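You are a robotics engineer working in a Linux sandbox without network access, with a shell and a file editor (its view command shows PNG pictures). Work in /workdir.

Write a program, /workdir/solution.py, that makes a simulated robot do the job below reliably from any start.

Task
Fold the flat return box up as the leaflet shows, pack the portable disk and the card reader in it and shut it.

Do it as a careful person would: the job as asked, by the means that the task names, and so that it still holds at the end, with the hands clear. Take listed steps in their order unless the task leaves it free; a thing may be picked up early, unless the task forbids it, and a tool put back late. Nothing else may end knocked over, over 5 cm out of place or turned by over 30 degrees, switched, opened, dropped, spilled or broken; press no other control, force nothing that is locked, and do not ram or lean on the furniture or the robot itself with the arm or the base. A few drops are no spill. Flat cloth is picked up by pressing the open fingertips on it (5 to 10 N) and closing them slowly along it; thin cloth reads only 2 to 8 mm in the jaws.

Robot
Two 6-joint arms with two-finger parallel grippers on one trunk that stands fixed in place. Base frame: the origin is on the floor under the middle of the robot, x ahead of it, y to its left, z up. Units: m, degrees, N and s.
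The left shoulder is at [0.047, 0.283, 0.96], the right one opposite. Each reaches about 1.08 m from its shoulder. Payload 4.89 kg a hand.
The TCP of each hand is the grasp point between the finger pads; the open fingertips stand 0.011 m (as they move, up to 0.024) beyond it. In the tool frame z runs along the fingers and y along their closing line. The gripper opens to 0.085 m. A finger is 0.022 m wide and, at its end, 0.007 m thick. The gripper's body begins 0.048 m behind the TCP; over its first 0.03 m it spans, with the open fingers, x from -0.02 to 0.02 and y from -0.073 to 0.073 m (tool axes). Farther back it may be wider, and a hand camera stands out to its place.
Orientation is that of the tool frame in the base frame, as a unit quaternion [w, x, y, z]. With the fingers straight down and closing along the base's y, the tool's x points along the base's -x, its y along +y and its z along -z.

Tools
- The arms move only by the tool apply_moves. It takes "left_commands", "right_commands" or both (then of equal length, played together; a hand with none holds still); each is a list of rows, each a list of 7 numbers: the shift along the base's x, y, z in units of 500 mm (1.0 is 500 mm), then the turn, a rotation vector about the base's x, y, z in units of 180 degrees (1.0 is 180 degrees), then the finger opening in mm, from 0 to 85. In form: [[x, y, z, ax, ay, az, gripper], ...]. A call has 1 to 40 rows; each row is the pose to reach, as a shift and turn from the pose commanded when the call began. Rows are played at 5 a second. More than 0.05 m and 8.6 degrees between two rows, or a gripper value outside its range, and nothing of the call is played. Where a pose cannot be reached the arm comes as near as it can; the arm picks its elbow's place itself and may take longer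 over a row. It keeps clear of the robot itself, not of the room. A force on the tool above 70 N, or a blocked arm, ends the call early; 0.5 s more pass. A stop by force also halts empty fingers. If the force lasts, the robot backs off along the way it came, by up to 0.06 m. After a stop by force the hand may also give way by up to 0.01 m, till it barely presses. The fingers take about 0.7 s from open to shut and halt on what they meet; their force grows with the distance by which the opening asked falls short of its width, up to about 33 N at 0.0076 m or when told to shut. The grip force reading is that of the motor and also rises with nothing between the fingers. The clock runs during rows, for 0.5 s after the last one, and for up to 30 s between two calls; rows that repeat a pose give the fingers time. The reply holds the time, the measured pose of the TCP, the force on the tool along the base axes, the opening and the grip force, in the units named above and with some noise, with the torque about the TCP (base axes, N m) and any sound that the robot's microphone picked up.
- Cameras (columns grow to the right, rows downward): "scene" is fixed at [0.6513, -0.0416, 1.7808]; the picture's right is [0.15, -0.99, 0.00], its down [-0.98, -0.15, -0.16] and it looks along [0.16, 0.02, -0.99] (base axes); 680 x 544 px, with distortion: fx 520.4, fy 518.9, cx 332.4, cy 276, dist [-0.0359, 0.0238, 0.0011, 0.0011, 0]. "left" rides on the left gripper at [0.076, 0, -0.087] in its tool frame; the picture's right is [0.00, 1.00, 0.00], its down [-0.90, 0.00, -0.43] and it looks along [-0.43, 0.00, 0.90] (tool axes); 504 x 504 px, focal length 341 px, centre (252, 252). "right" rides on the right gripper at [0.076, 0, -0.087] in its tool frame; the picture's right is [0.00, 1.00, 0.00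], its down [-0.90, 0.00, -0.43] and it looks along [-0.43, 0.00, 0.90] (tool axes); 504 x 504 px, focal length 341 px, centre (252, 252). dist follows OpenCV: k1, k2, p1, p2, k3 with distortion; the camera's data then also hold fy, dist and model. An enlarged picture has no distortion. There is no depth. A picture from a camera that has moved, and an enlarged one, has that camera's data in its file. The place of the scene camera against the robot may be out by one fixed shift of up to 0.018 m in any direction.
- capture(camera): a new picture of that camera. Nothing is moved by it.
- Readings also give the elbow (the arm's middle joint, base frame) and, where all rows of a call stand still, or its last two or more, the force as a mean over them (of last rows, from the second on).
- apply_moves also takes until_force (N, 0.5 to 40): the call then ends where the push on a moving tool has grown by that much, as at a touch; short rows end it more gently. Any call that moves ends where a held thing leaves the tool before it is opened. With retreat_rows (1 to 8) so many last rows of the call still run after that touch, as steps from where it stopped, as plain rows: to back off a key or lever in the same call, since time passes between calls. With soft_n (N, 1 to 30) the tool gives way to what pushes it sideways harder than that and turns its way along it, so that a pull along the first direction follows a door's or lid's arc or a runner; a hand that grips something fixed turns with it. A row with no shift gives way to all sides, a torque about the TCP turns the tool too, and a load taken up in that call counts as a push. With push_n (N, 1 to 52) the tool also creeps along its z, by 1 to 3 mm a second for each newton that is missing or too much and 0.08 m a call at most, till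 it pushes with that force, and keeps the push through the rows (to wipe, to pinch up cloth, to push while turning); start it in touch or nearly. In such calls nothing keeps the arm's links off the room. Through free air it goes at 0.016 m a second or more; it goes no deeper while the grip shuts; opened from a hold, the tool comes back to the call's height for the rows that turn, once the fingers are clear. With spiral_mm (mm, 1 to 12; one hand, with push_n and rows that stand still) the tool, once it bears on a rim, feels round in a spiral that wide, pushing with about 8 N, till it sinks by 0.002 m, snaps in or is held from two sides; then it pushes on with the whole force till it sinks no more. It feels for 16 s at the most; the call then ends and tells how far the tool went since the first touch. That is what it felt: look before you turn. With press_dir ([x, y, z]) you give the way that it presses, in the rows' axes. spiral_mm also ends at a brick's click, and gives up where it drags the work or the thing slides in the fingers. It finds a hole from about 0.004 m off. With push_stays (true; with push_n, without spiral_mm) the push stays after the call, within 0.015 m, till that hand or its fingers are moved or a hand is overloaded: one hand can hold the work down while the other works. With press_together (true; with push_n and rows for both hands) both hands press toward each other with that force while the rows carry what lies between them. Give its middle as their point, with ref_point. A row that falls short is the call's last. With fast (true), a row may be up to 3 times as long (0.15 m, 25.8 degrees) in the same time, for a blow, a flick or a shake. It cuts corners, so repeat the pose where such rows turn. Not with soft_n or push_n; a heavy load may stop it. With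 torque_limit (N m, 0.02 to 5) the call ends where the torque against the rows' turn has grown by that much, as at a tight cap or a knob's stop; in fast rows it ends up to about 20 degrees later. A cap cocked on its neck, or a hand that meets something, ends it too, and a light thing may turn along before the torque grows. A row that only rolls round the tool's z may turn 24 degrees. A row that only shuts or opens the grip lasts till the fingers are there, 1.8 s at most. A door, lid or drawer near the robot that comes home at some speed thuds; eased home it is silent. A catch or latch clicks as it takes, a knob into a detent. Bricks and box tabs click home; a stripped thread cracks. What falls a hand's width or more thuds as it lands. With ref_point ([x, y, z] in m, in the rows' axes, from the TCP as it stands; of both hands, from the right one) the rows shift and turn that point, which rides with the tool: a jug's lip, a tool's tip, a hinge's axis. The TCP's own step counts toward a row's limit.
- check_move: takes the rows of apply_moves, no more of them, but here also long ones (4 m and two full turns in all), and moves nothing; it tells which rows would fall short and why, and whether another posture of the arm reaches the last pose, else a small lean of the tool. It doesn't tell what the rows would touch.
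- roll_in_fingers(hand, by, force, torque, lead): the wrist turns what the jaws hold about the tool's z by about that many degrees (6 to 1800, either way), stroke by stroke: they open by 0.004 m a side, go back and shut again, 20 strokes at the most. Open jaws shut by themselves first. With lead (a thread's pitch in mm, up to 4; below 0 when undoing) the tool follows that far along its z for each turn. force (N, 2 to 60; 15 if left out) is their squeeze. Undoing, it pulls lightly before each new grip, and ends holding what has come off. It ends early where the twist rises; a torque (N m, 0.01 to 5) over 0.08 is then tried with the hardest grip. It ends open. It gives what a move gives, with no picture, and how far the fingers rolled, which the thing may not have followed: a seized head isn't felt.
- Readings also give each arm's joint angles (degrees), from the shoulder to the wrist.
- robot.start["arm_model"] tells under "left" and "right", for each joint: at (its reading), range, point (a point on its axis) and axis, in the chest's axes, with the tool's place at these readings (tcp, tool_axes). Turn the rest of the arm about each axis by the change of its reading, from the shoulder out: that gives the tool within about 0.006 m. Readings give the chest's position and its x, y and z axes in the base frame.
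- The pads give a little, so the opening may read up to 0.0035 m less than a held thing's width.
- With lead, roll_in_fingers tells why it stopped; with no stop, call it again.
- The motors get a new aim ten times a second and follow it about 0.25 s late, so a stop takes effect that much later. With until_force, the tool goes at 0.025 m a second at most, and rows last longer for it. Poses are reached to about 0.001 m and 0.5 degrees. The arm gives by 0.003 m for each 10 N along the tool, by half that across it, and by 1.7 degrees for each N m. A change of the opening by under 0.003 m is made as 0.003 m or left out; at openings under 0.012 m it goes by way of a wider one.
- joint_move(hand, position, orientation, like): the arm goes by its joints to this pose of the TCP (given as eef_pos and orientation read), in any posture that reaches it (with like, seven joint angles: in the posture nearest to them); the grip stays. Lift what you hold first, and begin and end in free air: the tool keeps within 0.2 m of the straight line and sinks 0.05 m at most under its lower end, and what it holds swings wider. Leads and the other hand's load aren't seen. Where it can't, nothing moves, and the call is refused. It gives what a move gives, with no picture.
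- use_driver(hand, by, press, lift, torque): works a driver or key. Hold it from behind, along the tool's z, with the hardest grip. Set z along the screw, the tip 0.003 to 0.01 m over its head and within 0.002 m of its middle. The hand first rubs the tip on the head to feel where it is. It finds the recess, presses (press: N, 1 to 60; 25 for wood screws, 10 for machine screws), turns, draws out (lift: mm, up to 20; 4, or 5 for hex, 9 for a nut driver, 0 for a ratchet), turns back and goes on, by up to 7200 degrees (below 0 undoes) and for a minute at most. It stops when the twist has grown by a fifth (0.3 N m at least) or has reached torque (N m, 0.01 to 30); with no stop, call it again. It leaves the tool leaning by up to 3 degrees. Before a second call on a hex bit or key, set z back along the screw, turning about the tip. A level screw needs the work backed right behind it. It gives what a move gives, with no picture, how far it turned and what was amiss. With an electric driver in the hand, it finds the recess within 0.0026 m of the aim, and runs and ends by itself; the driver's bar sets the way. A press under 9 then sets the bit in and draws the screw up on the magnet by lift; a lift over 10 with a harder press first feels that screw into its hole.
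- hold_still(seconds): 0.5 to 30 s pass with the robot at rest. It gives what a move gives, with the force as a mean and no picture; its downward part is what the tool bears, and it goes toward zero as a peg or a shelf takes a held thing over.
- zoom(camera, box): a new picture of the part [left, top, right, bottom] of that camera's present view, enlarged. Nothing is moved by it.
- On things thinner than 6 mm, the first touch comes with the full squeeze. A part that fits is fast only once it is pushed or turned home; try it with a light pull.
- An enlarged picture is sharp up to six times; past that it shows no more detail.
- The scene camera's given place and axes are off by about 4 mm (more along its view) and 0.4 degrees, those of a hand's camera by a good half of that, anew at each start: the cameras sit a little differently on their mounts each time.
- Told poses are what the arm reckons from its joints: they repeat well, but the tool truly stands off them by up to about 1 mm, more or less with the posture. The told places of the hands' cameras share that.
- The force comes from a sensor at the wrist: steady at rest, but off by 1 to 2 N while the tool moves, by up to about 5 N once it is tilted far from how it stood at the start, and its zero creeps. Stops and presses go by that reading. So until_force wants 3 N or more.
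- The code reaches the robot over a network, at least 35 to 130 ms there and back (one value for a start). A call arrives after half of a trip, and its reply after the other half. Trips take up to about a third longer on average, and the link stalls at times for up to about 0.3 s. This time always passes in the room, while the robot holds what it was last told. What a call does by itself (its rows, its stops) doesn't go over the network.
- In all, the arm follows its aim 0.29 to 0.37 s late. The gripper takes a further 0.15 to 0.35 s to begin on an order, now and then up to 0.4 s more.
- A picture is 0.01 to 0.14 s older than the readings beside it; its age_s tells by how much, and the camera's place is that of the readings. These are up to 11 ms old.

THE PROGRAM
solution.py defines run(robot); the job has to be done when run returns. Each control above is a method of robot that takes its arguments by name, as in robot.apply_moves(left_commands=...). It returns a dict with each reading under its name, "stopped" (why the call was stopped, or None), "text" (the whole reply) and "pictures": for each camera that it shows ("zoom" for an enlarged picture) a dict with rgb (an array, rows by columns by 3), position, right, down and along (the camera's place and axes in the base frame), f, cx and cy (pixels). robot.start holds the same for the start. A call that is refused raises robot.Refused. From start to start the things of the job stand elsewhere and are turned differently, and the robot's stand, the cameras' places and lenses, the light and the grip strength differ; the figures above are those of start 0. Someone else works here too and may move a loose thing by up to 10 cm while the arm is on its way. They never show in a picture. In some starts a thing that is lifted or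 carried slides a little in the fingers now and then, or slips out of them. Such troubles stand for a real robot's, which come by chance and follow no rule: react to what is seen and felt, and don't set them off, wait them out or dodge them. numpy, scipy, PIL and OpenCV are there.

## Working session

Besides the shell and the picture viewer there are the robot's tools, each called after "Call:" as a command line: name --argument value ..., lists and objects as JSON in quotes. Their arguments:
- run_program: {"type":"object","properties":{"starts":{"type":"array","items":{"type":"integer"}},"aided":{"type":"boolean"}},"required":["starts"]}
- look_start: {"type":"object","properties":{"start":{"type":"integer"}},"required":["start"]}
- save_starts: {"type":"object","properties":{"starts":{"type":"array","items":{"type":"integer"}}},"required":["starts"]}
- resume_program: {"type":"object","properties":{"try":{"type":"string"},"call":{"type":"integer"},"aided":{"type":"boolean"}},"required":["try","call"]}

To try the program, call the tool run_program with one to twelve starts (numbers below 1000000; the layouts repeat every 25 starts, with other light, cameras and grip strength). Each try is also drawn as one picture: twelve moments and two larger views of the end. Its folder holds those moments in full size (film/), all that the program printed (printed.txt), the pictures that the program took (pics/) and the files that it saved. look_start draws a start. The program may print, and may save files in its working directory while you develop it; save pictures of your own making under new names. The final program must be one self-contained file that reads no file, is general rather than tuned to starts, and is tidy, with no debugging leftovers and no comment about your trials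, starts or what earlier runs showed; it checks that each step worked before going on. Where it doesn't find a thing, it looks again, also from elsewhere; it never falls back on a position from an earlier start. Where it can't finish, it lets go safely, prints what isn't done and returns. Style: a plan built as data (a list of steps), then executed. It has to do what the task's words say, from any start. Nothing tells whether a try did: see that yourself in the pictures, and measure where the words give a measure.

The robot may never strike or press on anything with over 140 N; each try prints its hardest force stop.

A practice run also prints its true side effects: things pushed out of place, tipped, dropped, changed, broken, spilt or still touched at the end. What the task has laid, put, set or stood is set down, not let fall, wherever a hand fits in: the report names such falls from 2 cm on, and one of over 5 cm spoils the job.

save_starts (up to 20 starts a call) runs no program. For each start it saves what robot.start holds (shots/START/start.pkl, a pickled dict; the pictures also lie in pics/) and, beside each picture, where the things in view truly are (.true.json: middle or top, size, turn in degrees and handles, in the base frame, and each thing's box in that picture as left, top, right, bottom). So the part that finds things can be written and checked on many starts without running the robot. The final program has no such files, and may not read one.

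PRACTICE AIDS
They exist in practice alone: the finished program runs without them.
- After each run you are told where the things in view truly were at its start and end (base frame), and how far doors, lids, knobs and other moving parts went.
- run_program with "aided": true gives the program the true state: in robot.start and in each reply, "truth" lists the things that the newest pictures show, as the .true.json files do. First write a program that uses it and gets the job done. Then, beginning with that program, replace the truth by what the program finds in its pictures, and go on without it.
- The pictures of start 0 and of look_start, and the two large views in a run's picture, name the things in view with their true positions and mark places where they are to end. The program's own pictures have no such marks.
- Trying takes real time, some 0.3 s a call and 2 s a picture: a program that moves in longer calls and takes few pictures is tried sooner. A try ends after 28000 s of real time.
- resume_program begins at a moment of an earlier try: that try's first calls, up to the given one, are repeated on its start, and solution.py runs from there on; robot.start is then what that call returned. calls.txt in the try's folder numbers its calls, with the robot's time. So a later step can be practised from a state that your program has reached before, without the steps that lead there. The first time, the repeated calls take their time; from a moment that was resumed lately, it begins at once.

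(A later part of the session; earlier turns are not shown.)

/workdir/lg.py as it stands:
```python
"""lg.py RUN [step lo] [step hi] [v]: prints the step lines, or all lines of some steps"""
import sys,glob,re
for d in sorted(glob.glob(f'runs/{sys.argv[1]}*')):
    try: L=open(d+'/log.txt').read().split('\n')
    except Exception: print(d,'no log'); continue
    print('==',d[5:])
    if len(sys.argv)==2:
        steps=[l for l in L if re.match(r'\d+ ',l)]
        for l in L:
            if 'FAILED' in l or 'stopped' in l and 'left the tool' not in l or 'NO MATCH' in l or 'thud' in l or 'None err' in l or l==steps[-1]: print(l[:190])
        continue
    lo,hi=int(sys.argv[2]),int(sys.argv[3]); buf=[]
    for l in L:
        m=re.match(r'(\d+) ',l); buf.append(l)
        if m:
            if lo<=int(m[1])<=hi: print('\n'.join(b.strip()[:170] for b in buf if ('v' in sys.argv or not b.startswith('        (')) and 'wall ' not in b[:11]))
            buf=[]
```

Call:
run_program --starts '[4,44,46,47,42,39,25,27]' --aided true

```text
start 4: the program ran to its end; ended at 410 s after 176 calls; force stops 0; side effects: none; picture: runs/049_start4/film.png
truly, at the start (base frame, m): flat return box middle [0.823, 0.153, 0.741], turned 41.0 degrees; portable disk middle [0.842, -0.132, 0.748], turned -28.0 degrees; flat return box inside top [0.822, 0.154, 0.743], turned 41.0 degrees; card reader middle [1.021, -0.198, 0.748], turned -165.0 degrees; flat return box left lid wing middle [0.608, 0.237, 0.741], turned to 0.0 degrees (shut 90.0, open 0.0); flat return box lid flap middle [0.63, 0.375, 0.741], turned to 0.0 degrees (shut 90.0, open 0.0); flat return box lid middle [0.691, 0.305, 0.741], turned to -0.0 degrees (shut 90.0, open 0.0); flat return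 box left back ear middle [0.667, 0.153, 0.741], turned to 0.0 degrees (shut 90.0, open 0.0); flat return box back wall middle [0.755, 0.231, 0.741], turned to -0.0 degrees (shut 90.0, open 0.0); flat return box right lid wing middle [0.77, 0.377, 0.741], turned to 0.0 degrees (shut 90.0, open 0.0); flat return box left side middle [0.734, 0.075, 0.741], turned to 0.0 degrees (shut 90.0, open 0.0); flat return box right back ear middle [0.845, 0.307, 0.741], turned to 0.0 degrees (shut 90.0, open 0.0)
truly, at the end (base frame, m): flat return box middle [0.774, 0.226, 0.741], turned -1.0 degrees; portable disk middle [0.842, -0.132, 0.748], turned -28.0 degrees; flat return box inside top [0.774, 0.228, 0.743], turned -1.0 degrees; card reader middle [1.021, -0.198, 0.748], turned -165.0 degrees; flat return box left lid wing middle [0.669, 0.432, 0.742], turned to 0.0 degrees (shut 90.0, open 0.0); flat return box lid flap middle [0.778, 0.521, 0.742], turned to 0.0 degrees (shut 90.0, open 0.0); flat return box left back ear middle [0.711, 0.301, 0.77], turned to 87.7 degrees (shut 90.0, open 0.0); flat return box lid middle [0.776, 0.427, 0.742], turned to -0.2 degrees (shut 90.0, open 0.0); flat return box back wall middle [0.775, 0.329, 0.742], turned to 0.2 degrees (shut 90.0, open 0.0); flat return box left side middle [0.681, 0.227, 0.768], turned to 86.0 degrees (shut 90.0, open 0.0); flat return box right back ear middle [0.84, 0.299, 0.771], turned to 88.3 degrees (shut 90.0, open 0.0); flat return box right lid wing middle [0.884, 0.429, 0.742], turned to 0.1 degrees (shut 90.0, open 0.0); flat return box left front ear middle [0.709, 0.152, 0.77], turned to 88.1 degrees (shut 90.0, open 0.0)
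truly, parts that move: flat return box left lid wing turns from 90 (shut) to 0 (open) degrees: 0 at the start, 0 to 0 on the way, 0 at the end; flat return box lid flap turns from 90 (shut) to 0 (open) degrees: 0 at the start, 0 to 0 on the way, 0 at the end; flat return box lid turns from 90 (shut) to 0 (open) degrees: -0 at the start, -0.2 to 0.1 on the way, -0.2 at the end; flat return box left back ear turns from 90 (shut) to 0 (open) degrees: 0 at the start, -78.9 to 88.1 on the way, 87.7 at the end; flat return box back wall turns from 90 (shut) to 0 (open) degrees: -0 at the start, -0.5 to 0.2 on the way, 0.2 at the end; flat return box right lid wing turns from 90 (shut) to 0 (open) degrees: 0 at the start, 0 to 0.1 on the way, 0.1 at the end; flat return box left side turns from 90 (shut) to 0 (open) degrees: 0 at the start, 0 to 161.6 on the way, 86 at the end; flat return box right back ear turns from 90 (shut) to 0 (open) degrees: 0 at the start, -78 to 88.6 on the way, 88.3 at the end
Could not lock the front wall: the double wall is not between the fingers.
While backing off: the right hand did not get to its place.
Could not lock the front wall: the box is not to be seen.
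Could not lock the front wall: the box is not to be seen.
Not done: lock the front wall; bring the lid within reach; crease the flap; crease the near wing; crease the far wing; raise the lid; pack the portable disk; make room beside the disk; pack the card reader; shut the box.

start 44: the program ran to its end; ended at 686 s after 275 calls; force stops 0; side effects: none; picture: runs/049_start44/film.png
truly, at the start (base frame, m): flat return box middle [0.755, 0.198, 0.741], turned 22.0 degrees; portable disk middle [0.752, -0.058, 0.748], turned 84.0 degrees; flat return box inside top [0.755, 0.199, 0.743], turned 22.0 degrees; card reader middle [0.96, -0.058, 0.748], turned -71.0 degrees; flat return box left lid wing middle [0.58, 0.348, 0.741], turned to 0.0 degrees (shut 90.0, open 0.0); flat return box left back ear middle [0.608, 0.25, 0.741], turned to 0.0 degrees (shut 90.0, open 0.0); flat return box lid middle [0.681, 0.385, 0.741], turned to -0.0 degrees (shut 90.0, open 0.0); flat return box lid flap middle [0.647, 0.472, 0.741], turned to 0.0 degrees (shut 90.0, open 0.0); flat return box back wall middle [0.717, 0.294, 0.741], turned to -0.0 degrees (shut 90.0, open 0.0); flat return box left side middle [0.645, 0.154, 0.741], turned to 0.0 degrees (shut 90.0, open 0.0); flat return box right lid wing middle [0.78, 0.427, 0.741], turned to 0.0 degrees (shut 90.0, open 0.0); flat return box right back ear middle [0.827, 0.336, 0.741], turned to 0.0 degrees (shut 90.0, open 0.0); flat return box left front ear middle [0.683, 0.059, 0.741], turned to -0.0 degrees (shut 90.0, open 0.0); flat return box right side middle [0.865, 0.241, 0.741], turned to -0.0 degrees (shut 90.0, open 0.0); flat return box front wall middle [0.793, 0.102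, 0.741], turned to -0.0 degrees (shut 90.0, open 0.0); flat return box wall top middle [0.804, 0.074, 0.741], turned to -0.0 degrees (shut 90.0, open 0.0)
truly, at the end (base frame, m): flat return box middle [0.743, 0.124, 0.741], turned 0.0 degrees; portable disk middle [0.791, 0.128, 0.751], turned -88.0 degrees; flat return box inside top [0.743, 0.125, 0.743], turned 0.0 degrees; card reader middle [0.718, 0.127, 0.751], turned -90.0 degrees; laser pickup middle [0.678, 0.75, 0.745], turned -80.0 degrees; flat return box left back ear middle [0.68, 0.197, 0.768], turned to 89.5 degrees (shut 90.0, open 0.0); flat return box left front ear middle [0.681, 0.05, 0.768], turned to 89.6 degrees (shut 90.0, open 0.0); spindle platter middle [0.778, 0.73, 0.745], turned -90.0 degrees; flat return box wall top middle [0.744, 0.05, 0.795], turned to 86.1 degrees (shut 90.0, open 0.0); flat return box back wall middle [0.743, 0.201, 0.768], turned to 88.6 degrees (shut 90.0, open 0.0); flat return box front wall middle [0.744, 0.047, 0.768], turned to 89.5 degrees (shut 90.0, open 0.0); flat return box inner wall middle [0.744, 0.054, 0.769], turned to 93.1 degrees (shut 90.0, open 0.0); flat return box lid flap middle [0.743, 0.058, 0.772], turned to 88.3 degrees (shut 90.0, open 0.0); flat return box left lid wing middle [0.655, 0.126, 0.774], turned to 88.0 degrees (shut 90.0, open 0.0); flat return box left side middle [0.651, 0.123, 0.768], turned to 89.3 degrees (shut 90.0, open 0.0)
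truly, parts that move: flat return box left lid wing turns from 90 (shut) to 0 (open) degrees: 0 at the start, 0 to 166.3 on the way, 88 at the end; flat return box left back ear turns from 90 (shut) to 0 (open) degrees: 0 at the start, -78.9 to 90.1 on the way, 89.5 at the end; flat return box lid turns from 90 (shut) to 0 (open) degrees: -0 at the start, -0.2 to 91.6 on the way, 91.6 at the end; flat return box lid flap turns from 90 (shut) to 0 (open) degrees: 0 at the start, 0 to 130 on the way, 88.3 at the end; flat return box back wall turns from 90 (shut) to 0 (open) degrees: -0 at the start, -0.9 to 90.5 on the way, 88.6 at the end; flat return box left side turns from 90 (shut) to 0 (open) degrees: 0 at the start, 0 to 161.7 on the way, 89.3 at the end; flat return box right lid wing turns from 90 (shut) to 0 (open) degrees: 0 at the start, 0 to 165.8 on the way, 87.9 at the end; flat return box right back ear turns from 90 (shut) to 0 (open) degrees: 0 at the start, -77.9 to 90.1 on the way, 89.5 at the end
Done.

start 46: the program ran to its end; ended at 829 s after 346 calls; force stops 0; side effects: none; picture: runs/049_start46/film.png
truly, at the start (base frame, m): flat return box middle [0.804, 0.178, 0.741], turned 1.0 degrees; portable disk middle [0.752, -0.11, 0.748], turned 17.0 degrees; flat return box inside top [0.804, 0.179, 0.743], turned 1.0 degrees; card reader middle [0.994, -0.121, 0.748], turned -47.0 degrees; flat return box left back ear middle [0.685, 0.279, 0.741], turned to 0.0 degrees (shut 90.0, open 0.0); flat return box left lid wing middle [0.694, 0.381, 0.741], turned to 0.0 degrees (shut 90.0, open 0.0); flat return box left side middle [0.686, 0.176, 0.741], turned to -0.0 degrees (shut 90.0, open 0.0); flat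 return box lid middle [0.802, 0.379, 0.741], turned to 0.0 degrees (shut 90.0, open 0.0); flat return box back wall middle [0.803, 0.281, 0.741], turned to -0.0 degrees (shut 90.0, open 0.0); flat return box left front ear middle [0.687, 0.074, 0.741], turned to -0.0 degrees (shut 90.0, open 0.0); flat return box lid flap middle [0.8, 0.472, 0.741], turned to 0.0 degrees (shut 90.0, open 0.0); flat return box inner wall middle [0.806, 0.015, 0.741], turned to -0.0 degrees (shut 90.0, open 0.0); flat return box wall top middle [0.806, 0.045, 0.741], turned to -0.0 degrees (shut 90.0, open 0.0); flat return box front wall middle [0.805, 0.074, 0.741], turned to -0.0 degrees (shut 90.0, open 0.0); flat return box right lid wing middle [0.909, 0.384, 0.741], turned to 0.0 degrees (shut 90.0, open 0.0)
truly, at the end (base frame, m): flat return box middle [0.744, 0.149, 0.742], turned 8.0 degrees; portable disk middle [0.752, 0.039, 0.748], turned 15.0 degrees; flat return box inside top [0.744, 0.151, 0.743], turned 8.0 degrees; card reader middle [0.994, -0.121, 0.748], turned -47.0 degrees; flat return box lid flap middle [0.709, 0.404, 0.841], turned to 64.8 degrees (shut 90.0, open 0.0); flat return box left lid wing middle [0.632, 0.322, 0.811], turned to 87.4 degrees (shut 90.0, open 0.0); flat return box lid middle [0.718, 0.338, 0.791], turned to -0.7 degrees (shut 90.0, open 0.0); flat return box right lid wing middle [0.806, 0.345, 0.811], turned to 87.3 degrees (shut 90.0, open 0.0); flat return box left back ear middle [0.672, 0.214, 0.768], turned to 87.8 degrees (shut 90.0, open 0.0); flat return box back wall middle [0.73, 0.249, 0.752], turned to 23.8 degrees (shut 90.0, open 0.0); laser pickup middle [0.678, 0.8, 0.745], turned -80.0 degrees; flat return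 box left front ear middle [0.692, 0.068, 0.768], turned to 89.6 degrees (shut 90.0, open 0.0); flat return box right back ear middle [0.796, 0.231, 0.769], turned to 87.8 degrees (shut 90.0, open 0.0); spindle platter middle [0.778, 0.78, 0.745], turned -90.0 degrees; flat return box wall top middle [0.754, 0.076, 0.795], turned to 85.4 degrees (shut 90.0, open 0.0); flat return box left side middle [0.653, 0.137, 0.768], turned to 89.7 degrees (shut 90.0, open 0.0)
truly, parts that move: flat return box left back ear turns from 90 (shut) to 0 (open) degrees: 0 at the start, -78.8 to 88.3 on the way, 87.8 at the end; flat return box left lid wing turns from 90 (shut) to 0 (open) degrees: 0 at the start, 0 to 166.4 on the way, 87.4 at the end; flat return box left side turns from 90 (shut) to 0 (open) degrees: -0 at the start, -0 to 161.7 on the way, 89.7 at the end; flat return box lid turns from 90 (shut) to 0 (open) degrees: 0 at the start, -0.7 to 1.9 on the way, -0.7 at the end; flat return box back wall turns from 90 (shut) to 0 (open) degrees: -0 at the start, -0.9 to 36.4 on the way, 23.8 at the end; flat return box left front ear turns from 90 (shut) to 0 (open) degrees: -0 at the start, -78.8 to 90.1 on the way, 89.6 at the end; flat return box lid flap turns from 90 (shut) to 0 (open) degrees: 0 at the start, 0 to 132.5 on the way, 64.8 at the end; flat return box inner wall turns from 90 (shut) to 0 (open) degrees: -0 at the start, -0.2 to 125.4 on the way, 93.8 at the end
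Could not pack the portable disk: the right hand was stopped in row 13 (right hand): the held thing left the tool; the comm.
Could not pack the portable disk: the portable disk is not to be seen.
Could not pack the portable disk: the portable disk is not to be seen.
Not done: pack the portable disk; make room beside the disk; pack the card reader; shut the box.

start 47: the program ran to its end; ended at 661 s after 274 calls; force stops 0; side effects: none; picture: runs/049_start47/film.png
truly, at the start (base frame, m): flat return box middle [0.774, 0.243, 0.741], turned -14.0 degrees; portable disk middle [0.795, -0.149, 0.748], turned 13.0 degrees; flat return box inside top [0.774, 0.245, 0.743], turned -14.0 degrees; card reader middle [0.816, -0.012, 0.748], turned 162.0 degrees; flat return box left side middle [0.659, 0.271, 0.741], turned to -0.0 degrees (shut 90.0, open 0.0); flat return box left back ear middle [0.684, 0.371, 0.741], turned to 0.0 degrees (shut 90.0, open 0.0); flat return box left front ear middle [0.635, 0.172, 0.741], turned to -0.0 degrees (shut 90.0, open 0.0); flat return box back wall middle [0.798, 0.344, 0.741], turned to -0.0 degrees (shut 90.0, open 0.0); flat return box left lid wing middle [0.718, 0.468, 0.741], turned to 0.0 degrees (shut 90.0, open 0.0); flat return box front wall middle [0.75, 0.143, 0.741], turned to -0.0 degrees (shut 90.0, open 0.0); flat return box wall top middle [0.742, 0.114, 0.741], turned to -0.0 degrees (shut 90.0, open 0.0); flat return box lid middle [0.822, 0.439, 0.741], turned to 0.0 degrees (shut 90.0, open 0.0); flat return box inner wall middle [0.735, 0.086, 0.741], turned to 0.0 degrees (shut 90.0, open 0.0); flat return box right side middle [0.889, 0.216, 0.741], turned to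 -0.0 degrees (shut 90.0, open 0.0); flat return box right back ear middle [0.913, 0.315, 0.741], turned to 0.0 degrees (shut 90.0, open 0.0); flat return box right front ear middle [0.864, 0.116, 0.741], turned to -0.0 degrees (shut 90.0, open 0.0)
truly, at the end (base frame, m): flat return box middle [0.769, 0.124, 0.741], turned 0.0 degrees; portable disk middle [0.816, 0.129, 0.751], turned -84.0 degrees; flat return box inside top [0.769, 0.126, 0.743], turned 0.0 degrees; card reader middle [0.744, 0.126, 0.751], turned 90.0 degrees; flat return box left back ear middle [0.706, 0.197, 0.768], turned to 89.5 degrees (shut 90.0, open 0.0); flat return box left front ear middle [0.707, 0.051, 0.768], turned to 89.6 degrees (shut 90.0, open 0.0); laser pickup middle [0.728, 0.8, 0.745], turned -80.0 degrees; flat return box wall top middle [0.769, 0.051, 0.795], turned to 86.2 degrees (shut 90.0, open 0.0); flat return box back wall middle [0.769, 0.201, 0.768], turned to 88.7 degrees (shut 90.0, open 0.0); flat return box front wall middle [0.769, 0.047, 0.768], turned to 89.5 degrees (shut 90.0, open 0.0); flat return box inner wall middle [0.769, 0.055, 0.769], turned to 93.0 degrees (shut 90.0, open 0.0); flat return box lid flap middle [0.769, 0.059, 0.773], turned to 88.6 degrees (shut 90.0, open 0.0); flat return box left lid wing middle [0.681, 0.127, 0.774], turned to 88.0 degrees (shut 90.0, open 0.0)
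truly, parts that move: flat return box left side turns from 90 (shut) to 0 (open) degrees: -0 at the start, -0 to 161.7 on the way, 89.3 at the end; flat return box left back ear turns from 90 (shut) to 0 (open) degrees: 0 at the start, -78.9 to 90.1 on the way, 89.5 at the end; flat return box left front ear turns from 90 (shut) to 0 (open) degrees: -0 at the start, -78.9 to 90.1 on the way, 89.6 at the end; flat return box back wall turns from 90 (shut) to 0 (open) degrees: -0 at the start, -1.1 to 90.5 on the way, 88.7 at the end; flat return box left lid wing turns from 90 (shut) to 0 (open) degrees: 0 at the start, 0 to 165.8 on the way, 88 at the end; flat return box front wall turns from 90 (shut) to 0 (open) degrees: -0 at the start, -0 to 90.5 on the way, 89.5 at the end; flat return box wall top turns from 90 (shut) to 0 (open) degrees: -0 at the start, -0 to 87.9 on the way, 86.2 at the end; flat return box lid turns from 90 (shut) to 0 (open) degrees: 0 at the start, -0.2 to 91.3 on the way, 91.3 at the end
Done.

start 42: the program ran to its end; ended at 689 s after 276 calls; force stops 0; side effects: none; picture: runs/049_start42/film.png
truly, at the start (base frame, m): flat return box middle [0.792, 0.181, 0.741], turned 36.0 degrees; portable disk middle [0.799, -0.16, 0.748], turned -38.0 degrees; flat return box inside top [0.791, 0.182, 0.743], turned 36.0 degrees; card reader middle [0.961, -0.164, 0.748], turned 97.0 degrees; flat return box lid middle [0.673, 0.343, 0.741], turned to -0.0 degrees (shut 90.0, open 0.0); flat return box left lid wing middle [0.585, 0.282, 0.741], turned to 0.0 degrees (shut 90.0, open 0.0); flat return box lid flap middle [0.618, 0.419, 0.741], turned to 0.0 degrees (shut 90.0, open 0.0); flat return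 box back wall middle [0.731, 0.264, 0.741], turned to -0.0 degrees (shut 90.0, open 0.0); flat return box left back ear middle [0.636, 0.194, 0.741], turned to 0.0 degrees (shut 90.0, open 0.0); flat return box right lid wing middle [0.758, 0.409, 0.741], turned to 0.0 degrees (shut 90.0, open 0.0); flat return box right back ear middle [0.827, 0.333, 0.741], turned to 0.0 degrees (shut 90.0, open 0.0); flat return box left side middle [0.697, 0.111, 0.741], turned to 0.0 degrees (shut 90.0, open 0.0); flat return box right side middle [0.887, 0.25, 0.741], turned to -0.0 degrees (shut 90.0, open 0.0); flat return box front wall middle [0.853, 0.097, 0.741], turned to -0.0 degrees (shut 90.0, open 0.0); flat return box left front ear middle [0.757, 0.028, 0.741], turned to -0.0 degrees (shut 90.0, open 0.0); flat return box wall top middle [0.871, 0.073, 0.741], turned to -0.0 degrees (shut 90.0, open 0.0)
truly, at the end (base frame, m): flat return box middle [0.769, 0.124, 0.741], turned 0.0 degrees; portable disk middle [0.818, 0.128, 0.751], turned -83.0 degrees; flat return box inside top [0.769, 0.126, 0.743], turned 0.0 degrees; card reader middle [0.744, 0.128, 0.751], turned 90.0 degrees; laser pickup middle [0.728, 0.75, 0.745], turned -80.0 degrees; flat return box left back ear middle [0.707, 0.197, 0.768], turned to 89.6 degrees (shut 90.0, open 0.0); flat return box left front ear middle [0.707, 0.051, 0.768], turned to 89.6 degrees (shut 90.0, open 0.0); flat return box wall top middle [0.769, 0.05, 0.795], turned to 86.4 degrees (shut 90.0, open 0.0); flat return box back wall middle [0.769, 0.201, 0.768], turned to 89.8 degrees (shut 90.0, open 0.0); spindle platter middle [0.828, 0.73, 0.745], turned -90.0 degrees; flat return box front wall middle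 [0.77, 0.047, 0.768], turned to 89.5 degrees (shut 90.0, open 0.0); flat return box inner wall middle [0.769, 0.054, 0.769], turned to 92.8 degrees (shut 90.0, open 0.0); flat return box lid flap middle [0.769, 0.058, 0.773], turned to 90.2 degrees (shut 90.0, open 0.0)
truly, parts that move: flat return box lid turns from 90 (shut) to 0 (open) degrees: -0 at the start, -0.2 to 89.9 on the way, 89.9 at the end; flat return box left lid wing turns from 90 (shut) to 0 (open) degrees: 0 at the start, 0 to 167.5 on the way, 88 at the end; flat return box lid flap turns from 90 (shut) to 0 (open) degrees: 0 at the start, 0 to 127.9 on the way, 90.2 at the end; flat return box back wall turns from 90 (shut) to 0 (open) degrees: -0 at the start, -1.1 to 90.5 on the way, 89.8 at the end; flat return box left back ear turns from 90 (shut) to 0 (open) degrees: 0 at the start, -78.9 to 90.1 on the way, 89.6 at the end; flat return box right lid wing turns from 90 (shut) to 0 (open) degrees: 0 at the start, 0 to 167.5 on the way, 88 at the end; flat return box right back ear turns from 90 (shut) to 0 (open) degrees: 0 at the start, -77.9 to 90.1 on the way, 89.6 at the end; flat return box left side turns from 90 (shut) to 0 (open) degrees: 0 at the start, 0 to 161.5 on the way, 89.7 at the end
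Done.

start 39: the program ran to its end; ended at 712 s after 272 calls; force stops 0; side effects: none; picture: runs/049_start39/film.png
truly, at the start (base frame, m): flat return box middle [0.762, 0.154, 0.741], turned -165.0 degrees; portable disk middle [0.688, -0.199, 0.748], turned -72.0 degrees; flat return box inside top [0.762, 0.152, 0.743], turned -165.0 degrees; card reader middle [0.89, -0.234, 0.748], turned 159.0 degrees; flat return box right front ear middle [0.621, 0.221, 0.741], turned to -0.0 degrees (shut 90.0, open 0.0); flat return box wall top middle [0.726, 0.282, 0.741], turned to -0.0 degrees (shut 90.0, open 0.0); flat return box front wall middle [0.734, 0.253, 0.741], turned to -0.0 degrees (shut 90.0, open 0.0); flat return box right side middle [0.648, 0.122, 0.741], turned to 0.0 degrees (shut 90.0, open 0.0); flat return box inner wall middle [0.719, 0.311, 0.741], turned to -0.0 degrees (shut 90.0, open 0.0); flat return box right back ear middle [0.675, 0.024, 0.741], turned to 0.0 degrees (shut 90.0, open 0.0); flat return box left front ear middle [0.848, 0.284, 0.741], turned to -0.0 degrees (shut 90.0, open 0.0); flat return box back wall middle [0.789, 0.054, 0.741], turned to -0.0 degrees (shut 90.0, open 0.0); flat return box left side middle [0.876, 0.185, 0.741], turned to -0.0 degrees (shut 90.0, open 0.0); flat return box right lid wing middle [0.713, -0.072, 0.741], turned to 0.0 degrees (shut 90.0, open 0.0); flat return box lid flap middle [0.84, -0.13, 0.741], turned to 0.0 degrees (shut 90.0, open 0.0); flat return box left back ear middle [0.903, 0.087, 0.741], turned to 0.0 degrees (shut 90.0, open 0.0)
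truly, at the end (base frame, m): flat return box middle [0.743, 0.122, 0.741], turned -1.0 degrees; portable disk middle [0.792, 0.124, 0.751], turned -89.0 degrees; flat return box inside top [0.743, 0.124, 0.743], turned -1.0 degrees; card reader middle [0.72, 0.125, 0.751], turned -91.0 degrees; laser pickup middle [0.678, 0.7, 0.745], turned -80.0 degrees; spindle platter middle [0.778, 0.68, 0.745], turned -90.0 degrees; flat return box left back ear middle [0.681, 0.196, 0.768], turned to 90.0 degrees (shut 90.0, open 0.0); flat return box left front ear middle [0.68, 0.05, 0.768], turned to 89.6 degrees (shut 90.0, open 0.0); flat return box wall top middle [0.742, 0.049, 0.795], turned to 87.2 degrees (shut 90.0, open 0.0); flat return box back wall middle [0.744, 0.199, 0.768], turned to 90.4 degrees (shut 90.0, open 0.0); flat return box front wall middle [0.742, 0.045, 0.768], turned to 89.5 degrees (shut 90.0, open 0.0); flat return box inner wall middle [0.742, 0.053, 0.769], turned to 92.0 degrees (shut 90.0, open 0.0); flat return box lid flap middle [0.742, 0.056, 0.772], turned to 90.5 degrees (shut 90.0, open 0.0); flat return box left lid wing middle [0.655, 0.125, 0.774], turned to 87.9 degrees (shut 90.0, open 0.0); flat return box left side middle [0.651, 0.123, 0.768], turned to 89.2 degrees (shut 90.0, open 0.0)
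truly, parts that move: flat return box right front ear turns from 90 (shut) to 0 (open) degrees: -0 at the start, -78.8 to 90 on the way, 89.6 at the end; flat return box wall top turns from 90 (shut) to 0 (open) degrees: -0 at the start, -0 to 87.4 on the way, 87.2 at the end; flat return box front wall turns from 90 (shut) to 0 (open) degrees: -0 at the start, -0 to 90.5 on the way, 89.5 at the end; flat return box right side turns from 90 (shut) to 0 (open) degrees: 0 at the start, 0 to 161.7 on the way, 89.2 at the end; flat return box inner wall turns from 90 (shut) to 0 (open) degrees: -0 at the start, -0.2 to 126.4 on the way, 92 at the end; flat return box right back ear turns from 90 (shut) to 0 (open) degrees: 0 at the start, -78.9 to 90.1 on the way, 90 at the end; flat return box left front ear turns from 90 (shut) to 0 (open) degrees: -0 at the start, -78.8 to 90 on the way, 89.6 at the end; flat return box back wall turns from 90 (shut) to 0 (open) degrees: -0 at the start, -1.5 to 90.5 on the way, 90.4 at the end
Done.

start 25: the program ran to its end; ended at 449 s after 177 calls; force stops 0; side effects: none; picture: runs/049_start25/film.png
truly, at the start (base frame, m): flat return box middle [0.817, 0.13, 0.741], turned -15.0 degrees; portable disk middle [0.735, -0.142, 0.748], turned -48.0 degrees; flat return box inside top [0.817, 0.131, 0.743], turned -15.0 degrees; card reader middle [0.958, -0.103, 0.748], turned 65.0 degrees; flat return box left lid wing middle [0.765, 0.355, 0.741], turned to 0.0 degrees (shut 90.0, open 0.0); flat return box left back ear middle [0.728, 0.259, 0.741], turned to 0.0 degrees (shut 90.0, open 0.0); flat return box left side middle [0.702, 0.16, 0.741], turned to -0.0 degrees (shut 90.0, open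 0.0); flat return box lid middle [0.868, 0.324, 0.741], turned to 0.0 degrees (shut 90.0, open 0.0); flat return box back wall middle [0.843, 0.229, 0.741], turned to -0.0 degrees (shut 90.0, open 0.0); flat return box lid flap middle [0.891, 0.415, 0.741], turned to 0.0 degrees (shut 90.0, open 0.0); flat return box left front ear middle [0.676, 0.06, 0.741], turned to -0.0 degrees (shut 90.0, open 0.0); flat return box right lid wing middle [0.972, 0.3, 0.741], turned to 0.0 degrees (shut 90.0, open 0.0); flat return box inner wall middle [0.775, -0.028, 0.741], turned to -0.0 degrees (shut 90.0, open 0.0); flat return box right back ear middle [0.957, 0.199, 0.741], turned to 0.0 degrees (shut 90.0, open 0.0); flat return box wall top middle [0.783, 0.001, 0.741], turned to -0.0 degrees (shut 90.0, open 0.0); flat return box front wall middle [0.79, 0.03, 0.741], turned to -0.0 degrees (shut 90.0, open 0.0)
truly, at the end (base frame, m): flat return box middle [0.773, 0.226, 0.741], turned -1.0 degrees; portable disk middle [0.735, -0.142, 0.748], turned -48.0 degrees; flat return box inside top [0.773, 0.228, 0.743], turned -1.0 degrees; card reader middle [0.958, -0.103, 0.748], turned 65.0 degrees; flat return box left lid wing middle [0.669, 0.432, 0.742], turned to 0.0 degrees (shut 90.0, open 0.0); flat return box lid flap middle [0.778, 0.521, 0.742], turned to 0.0 degrees (shut 90.0, open 0.0); flat return box left back ear middle [0.71, 0.302, 0.77], turned to 87.6 degrees (shut 90.0, open 0.0); flat return box lid middle [0.776, 0.427, 0.742], turned to -0.2 degrees (shut 90.0, open 0.0); flat return box back wall middle [0.774, 0.329, 0.742], turned to 0.2 degrees (shut 90.0, open 0.0); flat return box left side middle [0.679, 0.228, 0.768], turned to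 85.9 degrees (shut 90.0, open 0.0); flat return box right back ear middle [0.839, 0.299, 0.771], turned to 88.1 degrees (shut 90.0, open 0.0); flat return box right lid wing middle [0.884, 0.429, 0.742], turned to 0.1 degrees (shut 90.0, open 0.0); flat return box left front ear middle [0.707, 0.153, 0.77], turned to 88.0 degrees (shut 90.0, open 0.0)
truly, parts that move: flat return box left lid wing turns from 90 (shut) to 0 (open) degrees: 0 at the start, 0 to 0 on the way, 0 at the end; flat return box left back ear turns from 90 (shut) to 0 (open) degrees: 0 at the start, -78.9 to 88.1 on the way, 87.6 at the end; flat return box left side turns from 90 (shut) to 0 (open) degrees: -0 at the start, -0 to 161.8 on the way, 85.9 at the end; flat return box lid turns from 90 (shut) to 0 (open) degrees: 0 at the start, -0.2 to 0.1 on the way, -0.2 at the end; flat return box back wall turns from 90 (shut) to 0 (open) degrees: -0 at the start, -0.5 to 0.2 on the way, 0.2 at the end; flat return box lid flap turns from 90 (shut) to 0 (open) degrees: 0 at the start, 0 to 0 on the way, 0 at the end; flat return box left front ear turns from 90 (shut) to 0 (open) degrees: -0 at the start, -78.8 to 91 on the way, 88 at the end; flat return box right lid wing turns from 90 (shut) to 0 (open) degrees: 0 at the start, 0 to 0.1 on the way, 0.1 at the end
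Could not lock the front wall: the double wall is not between the fingers.
Could not lock the front wall: the double wall is not between the fingers.
Could not lock the front wall: the double wall is not between the fingers.
Not done: lock the front wall; bring the lid within reach; crease the flap; crease the near wing; crease the far wing; raise the lid; pack the portable disk; make room beside the disk; pack the card reader; shut the box.

start 27: the program ran to its end; ended at 654 s after 264 calls; force stops 0; side effects: none; picture: runs/049_start27/film.png
truly, at the start (base frame, m): flat return box middle [0.764, 0.176, 0.741], turned -10.0 degrees; portable disk middle [0.844, -0.197, 0.748], turned -48.0 degrees; flat return box inside top [0.765, 0.178, 0.743], turned -10.0 degrees; card reader middle [0.714, -0.075, 0.748], turned -108.0 degrees; flat return box left side middle [0.648, 0.196, 0.741], turned to -0.0 degrees (shut 90.0, open 0.0); flat return box left back ear middle [0.665, 0.297, 0.741], turned to 0.0 degrees (shut 90.0, open 0.0); flat return box left front ear middle [0.631, 0.095, 0.741], turned to -0.0 degrees (shut 90.0, open 0.0); flat return box left lid wing middle [0.693, 0.396, 0.741], turned to 0.0 degrees (shut 90.0, open 0.0); flat return box back wall middle [0.782, 0.278, 0.741], turned to -0.0 degrees (shut 90.0, open 0.0); flat return box front wall middle [0.747, 0.074, 0.741], turned to -0.0 degrees (shut 90.0, open 0.0); flat return box wall top middle [0.742, 0.045, 0.741], turned to -0.0 degrees (shut 90.0, open 0.0); flat return box inner wall middle [0.737, 0.016, 0.741], turned to -0.0 degrees (shut 90.0, open 0.0); flat return box lid middle [0.799, 0.374, 0.741], turned to 0.0 degrees (shut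 90.0, open 0.0)
truly, at the end (base frame, m): flat return box middle [0.744, 0.123, 0.741], turned 0.0 degrees; portable disk middle [0.791, 0.128, 0.751], turned -84.0 degrees; flat return box inside top [0.744, 0.125, 0.743], turned 0.0 degrees; card reader middle [0.72, 0.126, 0.751], turned 90.0 degrees; laser pickup middle [0.678, 0.75, 0.745], turned -80.0 degrees; flat return box left back ear middle [0.682, 0.197, 0.768], turned to 89.6 degrees (shut 90.0, open 0.0); flat return box left front ear middle [0.681, 0.05, 0.768], turned to 89.6 degrees (shut 90.0, open 0.0); spindle platter middle [0.778, 0.73, 0.745], turned -90.0 degrees; flat return box wall top middle [0.744, 0.05, 0.795], turned to 86.3 degrees (shut 90.0, open 0.0); flat return box back wall middle [0.744, 0.2, 0.768], turned to 89.6 degrees (shut 90.0, open 0.0); flat return box front wall middle [0.744, 0.047, 0.768], turned to 89.5 degrees (shut 90.0, open 0.0); flat return box inner wall middle [0.744, 0.054, 0.769], turned to 92.9 degrees (shut 90.0, open 0.0); flat return box lid flap middle [0.744, 0.057, 0.773], turned to 89.8 degrees (shut 90.0, open 0.0); flat return box left lid wing middle [0.656, 0.126, 0.774], turned to 88.0 degrees (shut 90.0, open 0.0); flat return box left side middle [0.652, 0.124, 0.768], turned to 89.5 degrees (shut 90.0, open 0.0)
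truly, parts that move: flat return box left side turns from 90 (shut) to 0 (open) degrees: -0 at the start, -0 to 161.9 on the way, 89.5 at the end; flat return box left back ear turns from 90 (shut) to 0 (open) degrees: 0 at the start, -78.9 to 90.1 on the way, 89.6 at the end; flat return box left front ear turns from 90 (shut) to 0 (open) degrees: -0 at the start, -78.8 to 90.1 on the way, 89.6 at the end; flat return box left lid wing turns from 90 (shut) to 0 (open) degrees: 0 at the start, 0 to 166.6 on the way, 88 at the end; flat return box back wall turns from 90 (shut) to 0 (open) degrees: -0 at the start, -1.1 to 90.5 on the way, 89.6 at the end; flat return box front wall turns from 90 (shut) to 0 (open) degrees: -0 at the start, -0 to 90.6 on the way, 89.5 at the end; flat return box wall top turns from 90 (shut) to 0 (open) degrees: -0 at the start, -0 to 87.9 on the way, 86.3 at the end; flat return box inner wall turns from 90 (shut) to 0 (open) degrees: -0 at the start, -0.4 to 125.1 on the way, 92.9 at the end
Done.
```

```bash
cd /workdir && python3 lg.py 049
```

```text
== 049_start25
9 lock the front wall FAILED [130] Trouble('the double wall is not between the fingers') line [1025, 22]
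9 lock the front wall FAILED [152] Trouble('the double wall is not between the fingers') line [1025, 22]
9 lock the front wall FAILED [174] Trouble('the double wall is not between the fingers') line [1025, 22]
== 049_start27
18 shut the box [262] 649s room 42 err [-0.6  0.4 -0.1] | bw 90 fw 90 iw 93 lfe 90 llw 88 ls 90 lid 90 lf 90 rfe 90 rlw 88 rs 89 wt 86
== 049_start39
18 shut the box [270] 706s room 43 err [-0.1  0.8 -0. ] | bw 90 fw 90 iw 92 lbe 90 lfe 90 llw 88 ls 89 lid 90 lf 90 rlw 88 rs 89 wt 87
== 049_start4
   [39] NO MATCH l ls 95 [825.2 153.3  41.2] err [ 0.8 -0.1 -0.1] | lbe -38 lfe -38 ls 85
9 lock the front wall FAILED [134] Trouble('the double wall is not between the fingers') line [1025, 22]
   [144] NO MATCH r fw 0 iw 45 ls 86 rs 85 [772.8 227.1  -0.5] err [0.  1.5 0. ] | fw 48 iw 74 lbe 88 lfe 88 ls 86 rbe 88 rfe 88 rs 85
   [145] NO MATCH r fw 0 iw 45 ls 86 rs 85 [772.8 227.1  -0.5] err [0.  1.5 0. ] | fw 48 iw 74 lbe 88 lfe 88 ls 86 rbe 88 rfe 88 rs 85
   [147] NO MATCH r fw 46 iw 78 ls 86 rs 85 [773.1 226.7  -0.5] err [0.  0.9 0. ] | fw 48 iw 74 lbe 88 lfe 88 ls 86 rbe 88 rfe 88 rs 85
   [150] NO MATCH r fw 46 iw 80 ls 86 rs 85 [773.8 226.7  -0.5] err [0.7 1.  0.1] | fw 48 iw 74 lbe 88 lfe 88 ls 86 rbe 88 rfe 88 rs 85
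   [153] NO MATCH r fw 47 iw 82 ls 86 rs 86 [774.1 226.   -0.5] err [0.9 0.2 0.2] | fw 48 iw 74 lbe 88 lfe 88 ls 86 rbe 88 rfe 88 rs 85
9 lock the front wall FAILED [154] Trouble('the box is not to be seen') line [1016, 741, 716]
   [163] NO MATCH r fw 48 iw 75 ls 86 rs 85 [773.4 227.2  -0.6] err [-0.2  1.5 -0. ] | fw 48 iw 74 lbe 88 lfe 88 ls 86 rbe 88 rfe 88 rs 85
   [166] NO MATCH r fw 46 iw 77 ls 86 rs 85 [773.9 226.7  -0.6] err [ 0.3  0.9 -0. ] | fw 48 iw 74 lbe 88 lfe 88 ls 86 rbe 88 rfe 88 rs 85
   [169] NO MATCH r fw 46 iw 80 ls 85 rs 85 [774.5 226.7  -0.6] err [0.7 0.9 0.1] | fw 48 iw 74 lbe 88 lfe 88 ls 86 rbe 88 rfe 88 rs 85
   [172] NO MATCH r fw 47 iw 83 ls 85 rs 86 [774.8 225.9  -0.5] err [1.  0.1 0.1] | fw 48 iw 74 lbe 88 lfe 88 ls 86 rbe 88 rfe 88 rs 85
9 lock the front wall FAILED [173] Trouble('the box is not to be seen') line [1016, 741, 716]
== 049_start42
   [39] NO MATCH l ls 94 [794.8 181.4  36.2] err [ 1.2 -0.1 -0.3] | lbe -38 lfe -38 ls 85
18 shut the box [274] 683s room 43 err [ 1.6 -0.3 -0.1] | bw 90 fw 90 iw 93 lfe 90 llw 88 ls 90 lid 90 lf 90 rfe 90 rlw 88 rs 89 wt 86
== 049_start44
18 shut the box [273] 681s room 43 err [-0.1  0.3  0. ] | bw 89 fw 90 iw 93 lfe 90 llw 88 ls 89 lid 92 lf 88 rfe 90 rlw 88 rs 89 wt 86
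== 049_start46
15 pack the portable disk FAILED [222] Trouble('the right hand was stopped in row 13 (right hand): the held thing left the tool; the comm') line [1388, 1358, 1543]
   [243] seen portable disk None err  
   [248] seen portable disk None err  
   [252] seen portable disk None err  
   [262] seen portable disk None err  
   [266] seen portable disk None err  
   [270] seen portable disk None err  
   [280] seen portable disk None err  
   [284] seen portable disk None err  
   [288] seen portable disk None err  
   [300] seen portable disk None err  
15 pack the portable disk FAILED [300] Trouble('the portable disk is not to be seen') line [1388, 1348, 1181]
   [303] NO MATCH l bw 26 f 61 lw 88 lid 0 rw 88 [742.2 123.3  -0.1] err [  2.2 -51.7  -9. ] | bw 24 fw 90 iw 94 lbe 88 lfe 90 llw 87 ls 90 rbe 88 rlw 87 rs 89 wt 85
   [304] NO MATCH l bw 26 f 61 lw 88 lid 0 rw 88 [742.2 123.3  -0.1] err [  2.2 -51.7  -9. ] | bw 24 fw 90 iw 94 lbe 88 lfe 90 llw 87 ls 90 rbe 88 rlw 87 rs 89 wt 85
   [323] seen portable disk None err  
   [327] seen portable disk None err  
   [331] seen portable disk None err  
   [335] seen portable disk None err  
   [345] seen portable disk None err  
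15 pack the portable disk FAILED [345] Trouble('the portable disk is not to be seen') line [1388, 1348, 1181]
== 049_start47
18 shut the box [272] 655s room 42 err [-0.   0.   0.2] | bw 89 fw 90 iw 93 lfe 90 llw 88 ls 89 lid 91 lf 89 rfe 90 rlw 88 rs 89 wt 86
```

```bash
cd /workdir && for s in 4 25 27 44; do python3 lg.py 049_start$s 9 9 v | head -22 | cut -c1-150; done
```

```text
== 049_start4
(116) travel r [ -90.9 -301.1  189.7] F [ 0.5  0.1 -0.3] gap 0.0
(117) ease_off l [  -2.3 -101.1   37.3] F [-4.1 -0.5 -1.4] gap 0.0
(118) travel l [-0.1 45.   9.8] F [-2.9 -1.2 -1. ] gap 0.0
(119) press l [ 0.2 45.2  3.7] F [-11.2  -3.   26.5] gap 0.0
(120) travel r [ -33.5 -135.7  189.9] F [0.1 0.3 0.2] gap 0.0
[121] match r iw 45 ls 86 rs 85 [772.3 227.   -0.1] err [ 0.5 -0.1  0.1] | lbe 88 lfe 88 ls 86 rbe 88 rfe 88 rs 85
(122) travel r [  -0.2 -200.6   15.5] F [ 0.5 -0.3 -0.4] gap 0.0
(123) lock_front r [   0.5 -139.6   25.4] F [ 1.9 -4.4  0.2] gap 0.0
(124) lock_front r [   0.1 -121.6   46.9] F [-0.4 -5.  -0.1] gap 0.0
(125) lock_front r [  0.1 -91.8  67. ] F [ 1.1 -2.6  0.7] gap 0.0
(126) lock_front r [ -0.1 -63.4  72.1] F [ 1.2 -2.2  1.2] gap 0.0
(127) lock_front r [  0.1 -44.6  71.2] F [ 0.5 -1.6  1.4] gap 0.0
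(128) lock_front r [  0.1 -67.   68.5] F [-1.  -1.   2.7] gap 44.9
(129) lock_front r [  1.8 -63.6  55.7] F [ 3.3 -2.1  5. ] gap 49.9
(130) lock_front r [  1.6 -61.   45.2] F [ 1.1 -0.2 14.2] gap 45.2
(131) lock_front r [  1.4 -58.6  43. ] F [ 4.4 12.  18.3] gap 35.9
(132) lock_front r [  1.2 -56.1  42.2] F [ 5.2 23.6 27.6] gap 26.9
(133) lock_front r [  1.1 -53.3  38.7] F [11.2 48.3 30.2] gap 18.7
(134) lock_front r [  0.8 -54.   37. ] F [ 9.8 45.4 29.7] gap 18.7
9 lock the front wall FAILED [134] Trouble('the double wall is not between the fingers') line [1025, 22]
(135) set_jaws r [  0.8 -52.9  40.3] F [0.5 3.9 4.7] gap 37.4
== 049_start25
(112) travel r [ -86.7 -300.5  189.2] F [ 0.1  0.3 -0.7] gap 0.0
(113) ease_off l [  -2.  -101.5   36.9] F [ 0.5 -1.8  0.5] gap 0.0
(114) travel l [ 0.5 45.  10.3] F [ 0.8 -0.1  0.5] gap 0.0
(115) press l [ 1.  45.1  3.9] F [-5.3 -1.8 26.4] gap 0.0
(116) travel r [ -30.5 -134.   190.7] F [0.  0.3 0.2] gap 0.0
[117] match r iw 46 ls 74 rs 85 [769.4 225.4  -0.4] err [-0.4  0.3  0.2] | lbe 88 lfe 88 ls 86 rbe 88 rfe 87 rs 85
(118) travel r [   0.8 -200.1   15.2] F [1.4 0.1 0.7] gap 0.0
(119) lock_front r [   0.4 -138.9   24.2] F [-0.1 -3.9  1.4] gap 0.0
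(120) lock_front r [   0.5 -121.3   45.7] F [ 0.1 -4.7  1.1] gap 0.0
(121) lock_front r [  0.6 -91.6  66. ] F [ 1.5 -2.8  2. ] gap 0.0
(122) lock_front r [  0.  -63.6  71.2] F [ 0.4 -2.3  1.9] gap 0.0
(123) lock_front r [ -0.  -44.3  70.5] F [ 0.6 -1.7  2.3] gap 0.0
(124) lock_front r [  0.7 -67.   67.5] F [ 0.3 -0.5  2.5] gap 45.2
(125) lock_front r [  1.2 -63.   52.5] F [ 1.6 -1.2  4.3] gap 48.5
(126) lock_front r [  0.7 -62.1  36.9] F [ 2.1 -1.   3.8] gap 41.7
(127) lock_front r [  0.7 -63.8  29.6] F [ 0.7 -0.6  3.7] gap 31.6
(128) lock_front r [  0.2 -67.4  22.6] F [ 0.6 -0.1  4.1] gap 21.6
(129) lock_front r [ -0.  -73.9  16.1] F [0.9 1.1 4.7] gap 11.2
(130) lock_front r [  0.2 -73.7  14.5] F [-0.2 -0.2  2.5] gap 0.0
9 lock the front wall FAILED [130] Trouble('the double wall is not between the fingers') line [1025, 22]
(131) travel r [-206.1 -486.9  229.4] F [ 0.5  0.8 -0.1] gap 0.0
== 049_start27
(113) travel r [ -65.2 -300.4  190.6] F [-0.4  0.5  0.1] gap 0.0
(114) ease_off l [  -1.2 -102.3   38.1] F [-0.9  0.2  1. ] gap 0.0
(115) travel l [ 0.3 45.   9.4] F [-1.  -0.1  1.8] gap 0.0
(116) press l [ 0.5 45.4  3.8] F [-6.1 -0.2 25.9] gap 0.0
(117) travel r [ -17.  -123.4  190.6] F [-0.2  0.5  0.5] gap 0.0
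[118] match r iw 46 ls 87 rs 85 [745.6 227.1  -0.1] err [-0.8  0.5  0.1] | lbe 88 lfe 88 ls 86 rbe 88 rfe 88 rs 85 wt 4
(119) travel r [   0.7 -199.6   15.3] F [ 0.2 -0.3  0. ] gap 0.0
(120) lock_front r [   0.6 -139.4   23.9] F [ 0.8 -4.7  0.8] gap 0.0
(121) lock_front r [   0.7 -121.7   45.6] F [-0.7 -5.3  1.6] gap 0.0
(122) lock_front r [  0.5 -91.7  66.7] F [ 0.9 -2.   1.3] gap 0.0
(123) lock_front r [  0.2 -62.8  71.5] F [-0.5 -1.   1. ] gap 0.0
(124) lock_front r [  0.3 -44.6  70.4] F [-0.5 -0.9  0.3] gap 0.0
(125) lock_front r [  0.8 -66.4  67.6] F [-1.1  1.   1.2] gap 45.1
(126) lock_front r [  1.  -63.1  52.4] F [-0.4  0.5  1.7] gap 48.3
(127) lock_front r [  0.7 -61.5  37. ] F [0.8 0.4 2.7] gap 41.9
[128] stopped: stopped in row 8 (right hand): the held thing left the tool; the commanded pose is now the measured one
(129) lock_front r [  0.3 -64.   29.7] F [1.  3.7 1.3] gap 31.4
(130) lock_front r [ -0.6 -66.9  23.2] F [-0.   2.9  1.8] gap 32.0
[131] stopped: stopped in row 8 (right hand): the held thing left the tool; the commanded pose is now the measured one
(132) lock_front r [ -0.1 -73.6  13.8] F [ 0.9  5.9 -1.5] gap 13.1
(133) lock_front r [ -0.  -73.1  13.2] F [ 0.3  3.9 -0.8] gap 9.3
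== 049_start44
(119) travel r [ -64.6 -299.7  190.2] F [-1.   0.2  0.4] gap 0.0
(120) ease_off l [  -2.  -100.8   37.7] F [-2.   0.4  1.2] gap 0.0
(121) travel l [ 0.7 45.2  9.6] F [-1.1  0.4  1.6] gap 0.0
(122) press l [ 0.7 45.3  3.8] F [-8.3 -0.2 26.6] gap 0.0
(123) travel r [ -15.2 -122.6  190.5] F [-0.8 -0.2  0.3] gap 0.0
[124] match r iw 46 ls 86 rs 86 [746.6 224.8  -0.2] err [0.8 0.5 0.1] | lbe 88 lfe 88 ls 86 rbe 88 rfe 88 rs 85 wt 8
(125) travel r [  -0.3 -200.    15.1] F [-0.2 -1.2  0.5] gap 0.0
(126) lock_front r [   0.4 -139.1   25. ] F [ 1.7 -6.8  2.5] gap 0.0
(127) lock_front r [   0.3 -121.6   46.2] F [-0.4 -6.1  2.1] gap 0.0
(128) lock_front r [  0.  -91.8  66.6] F [ 0.4 -3.7  2.6] gap 0.0
(129) lock_front r [ -0.7 -62.4  72. ] F [-0.7 -1.4  1.9] gap 0.0
(130) lock_front r [ -0.4 -44.3  71.3] F [ 0.3 -1.8  2. ] gap 0.0
(131) lock_front r [  0.5 -66.1  68.3] F [-1.4 -0.1  2.3] gap 45.6
(132) lock_front r [  0.8 -63.3  52.6] F [-1.6 -1.8  2.7] gap 48.8
(133) lock_front r [  0.5 -61.   38.1] F [-0.5 -0.9  4.4] gap 41.5
(134) lock_front r [ -0.2 -63.6  31.3] F [-0.5 -0.1  4.5] gap 32.4
(135) lock_front r [  0.1 -66.   28. ] F [-2.4 -0.9 10.3] gap 24.8
(136) lock_front r [  0.3 -71.4  18.9] F [-0.4  5.2  8.5] gap 12.7
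(137) lock_front r [ -0.2 -73.3  15.3] F [-1.5  0.1  3.5] gap 9.2
(138) set_jaws r [ -0.4 -72.2  14.1] F [-1.1  1.8  1.9] gap 12.7
(139) ease_off l [ 0.3 45.2 36. ] F [-1.4  0.3  0.9] gap 0.0
```

```bash
cd /workdir && cat > x1.py <<'E'
TRACE={9:'fw wt iw lfe rfe'.split()}
SPLIT=4
E
python3 build.py from=049_start25:9 only=9 extra=x1.py loud=0 keep=0; python3 lg.py 049_start46 15 15 v | head -36 | cut -c1-150
```

```text
resume runs/049_start25 call 111
== 049_start46
(212) travel l [-62.1 300.1 229.1] F [ 0.7 -0.4  0.7] gap 0.0
(213) ease_off r [-2.3 14.2 33.8] F [ 0.4  0.2 -1.2] gap 0.0
(214) travel r [ -22.8 -282.6  150.6] F [-0.6  0.1 -1.2] gap 0.0
[215] seen portable disk [ 751.9 -110.3   17.5] err [-0.1 -0.3  0.5]
(216) travel r [   7.9 -233.8   41.3] F [ 0.9 -0.5  0.2] gap 74.8
(218) take r [   8.4 -233.5   19.4] F [ 0.8 -0.2 -0.2] gap 74.8
(219) touch r [   7.9 -233.8    1.2] F [ 0.9 -0.6  0.1] gap 74.8
(220) set_jaws r [   7.9 -233.8    1.2] F [ 1.  -0.3  0. ] gap 51.9
[221] stopped: stopped in row 13 (right hand): the held thing left the tool; the commanded pose is now the measured one
(222) set_jaws r [ 16.4 -85.5  72.9] F [ 0.7 -0.5 -0.6] gap 0.0
15 pack the portable disk FAILED [222] Trouble('the right hand was stopped in row 13 (right hand): the held thing left the tool; the comm') line [1388
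(223) travel l [-183.3  376.4  230.7] F [ 0.6 -1.   1.2] gap 0.0
(224) travel r [-181.7 -383.2  230.1] F [ 0.4  0.  -1. ] gap 0.0
(225) travel l [  0.   59.9 230.3] F [ 0.1 -0.5  0.7] gap 0.0
[226] match l bw 26 f 61 lw 88 lid 0 rw 88 [742.2 123.3  -0.1] err [-0.2 -2.1  0.3] | bw 27 fw 90 iw 94 lbe 88 llw 88 ls 90 lf 65 rbe 88 rlw 87 rs 89 
(227) travel l [-63.  300.2 229.7] F [ 0.8 -0.5  0.6] gap 0.0
(228) travel r [ -23.8 -283.3  150.2] F [-0.5  0.2 -1. ] gap 0.0
[229] seen portable disk [758.5  -4.  -31.5] err [-0.5  0.   0.5]
(230) travel r [ -18.2 -175.7  150.2] F [ 0.   0.2 -1. ] gap 0.0
[231] seen portable disk [758.7  -4.2 -31.5] err [-0.3 -0.2  0.5]
(232) travel r [  27.4 -183.6   32.9] F [-1.5  1.1 -1.3] gap 0.0
(233) touch r [  27.3 -183.7   11. ] F [-1.2  1.1 -1.6] gap 0.0
(234) swivel r [  47.2 -151.    11.8] F [-1.6 -0.9  0.6] gap 0.0
(235) swivel r [  27.3 -182.6   10.8] F [-1.2  0.7 -1.5] gap 0.0
(236) travel r [ -17.8 -177.   150.2] F [-0.3 -0.1 -1.6] gap 0.0
[237] seen portable disk [763.7  12.2 -16.9] err [0.7 0.2 0.1]
(238) travel r [  46.1 -162.7   33.5] F [-0.7  0.7 -1.8] gap 0.0
(239) touch r [  45.9 -162.5   11. ] F [-1.8  1.2 -1.4] gap 0.0
(240) swivel r [  56.2 -127.5   11.1] F [-1.3 -0.7 -0.4] gap 0.0
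(241) swivel r [  45.7 -162.6   10.6] F [-0.8  0.8 -1.5] gap 0.0
(242) travel r [ -13.1 -160.9  150.4] F [-0.8 -0.1 -1.5] gap 0.0
[243] seen portable disk None err
(244) travel r [-181.6 -383.2  230. ] F [ 0.  -0.2 -1. ] gap 0.0
(245) travel l [-182.7  376.6  230. ] F [ 1.1 -0.3  0.5] gap 0.0
(247) travel r [ -15.1 -144.9  150. ] F [-0.3  0.2 -1. ] gap 0.0
```

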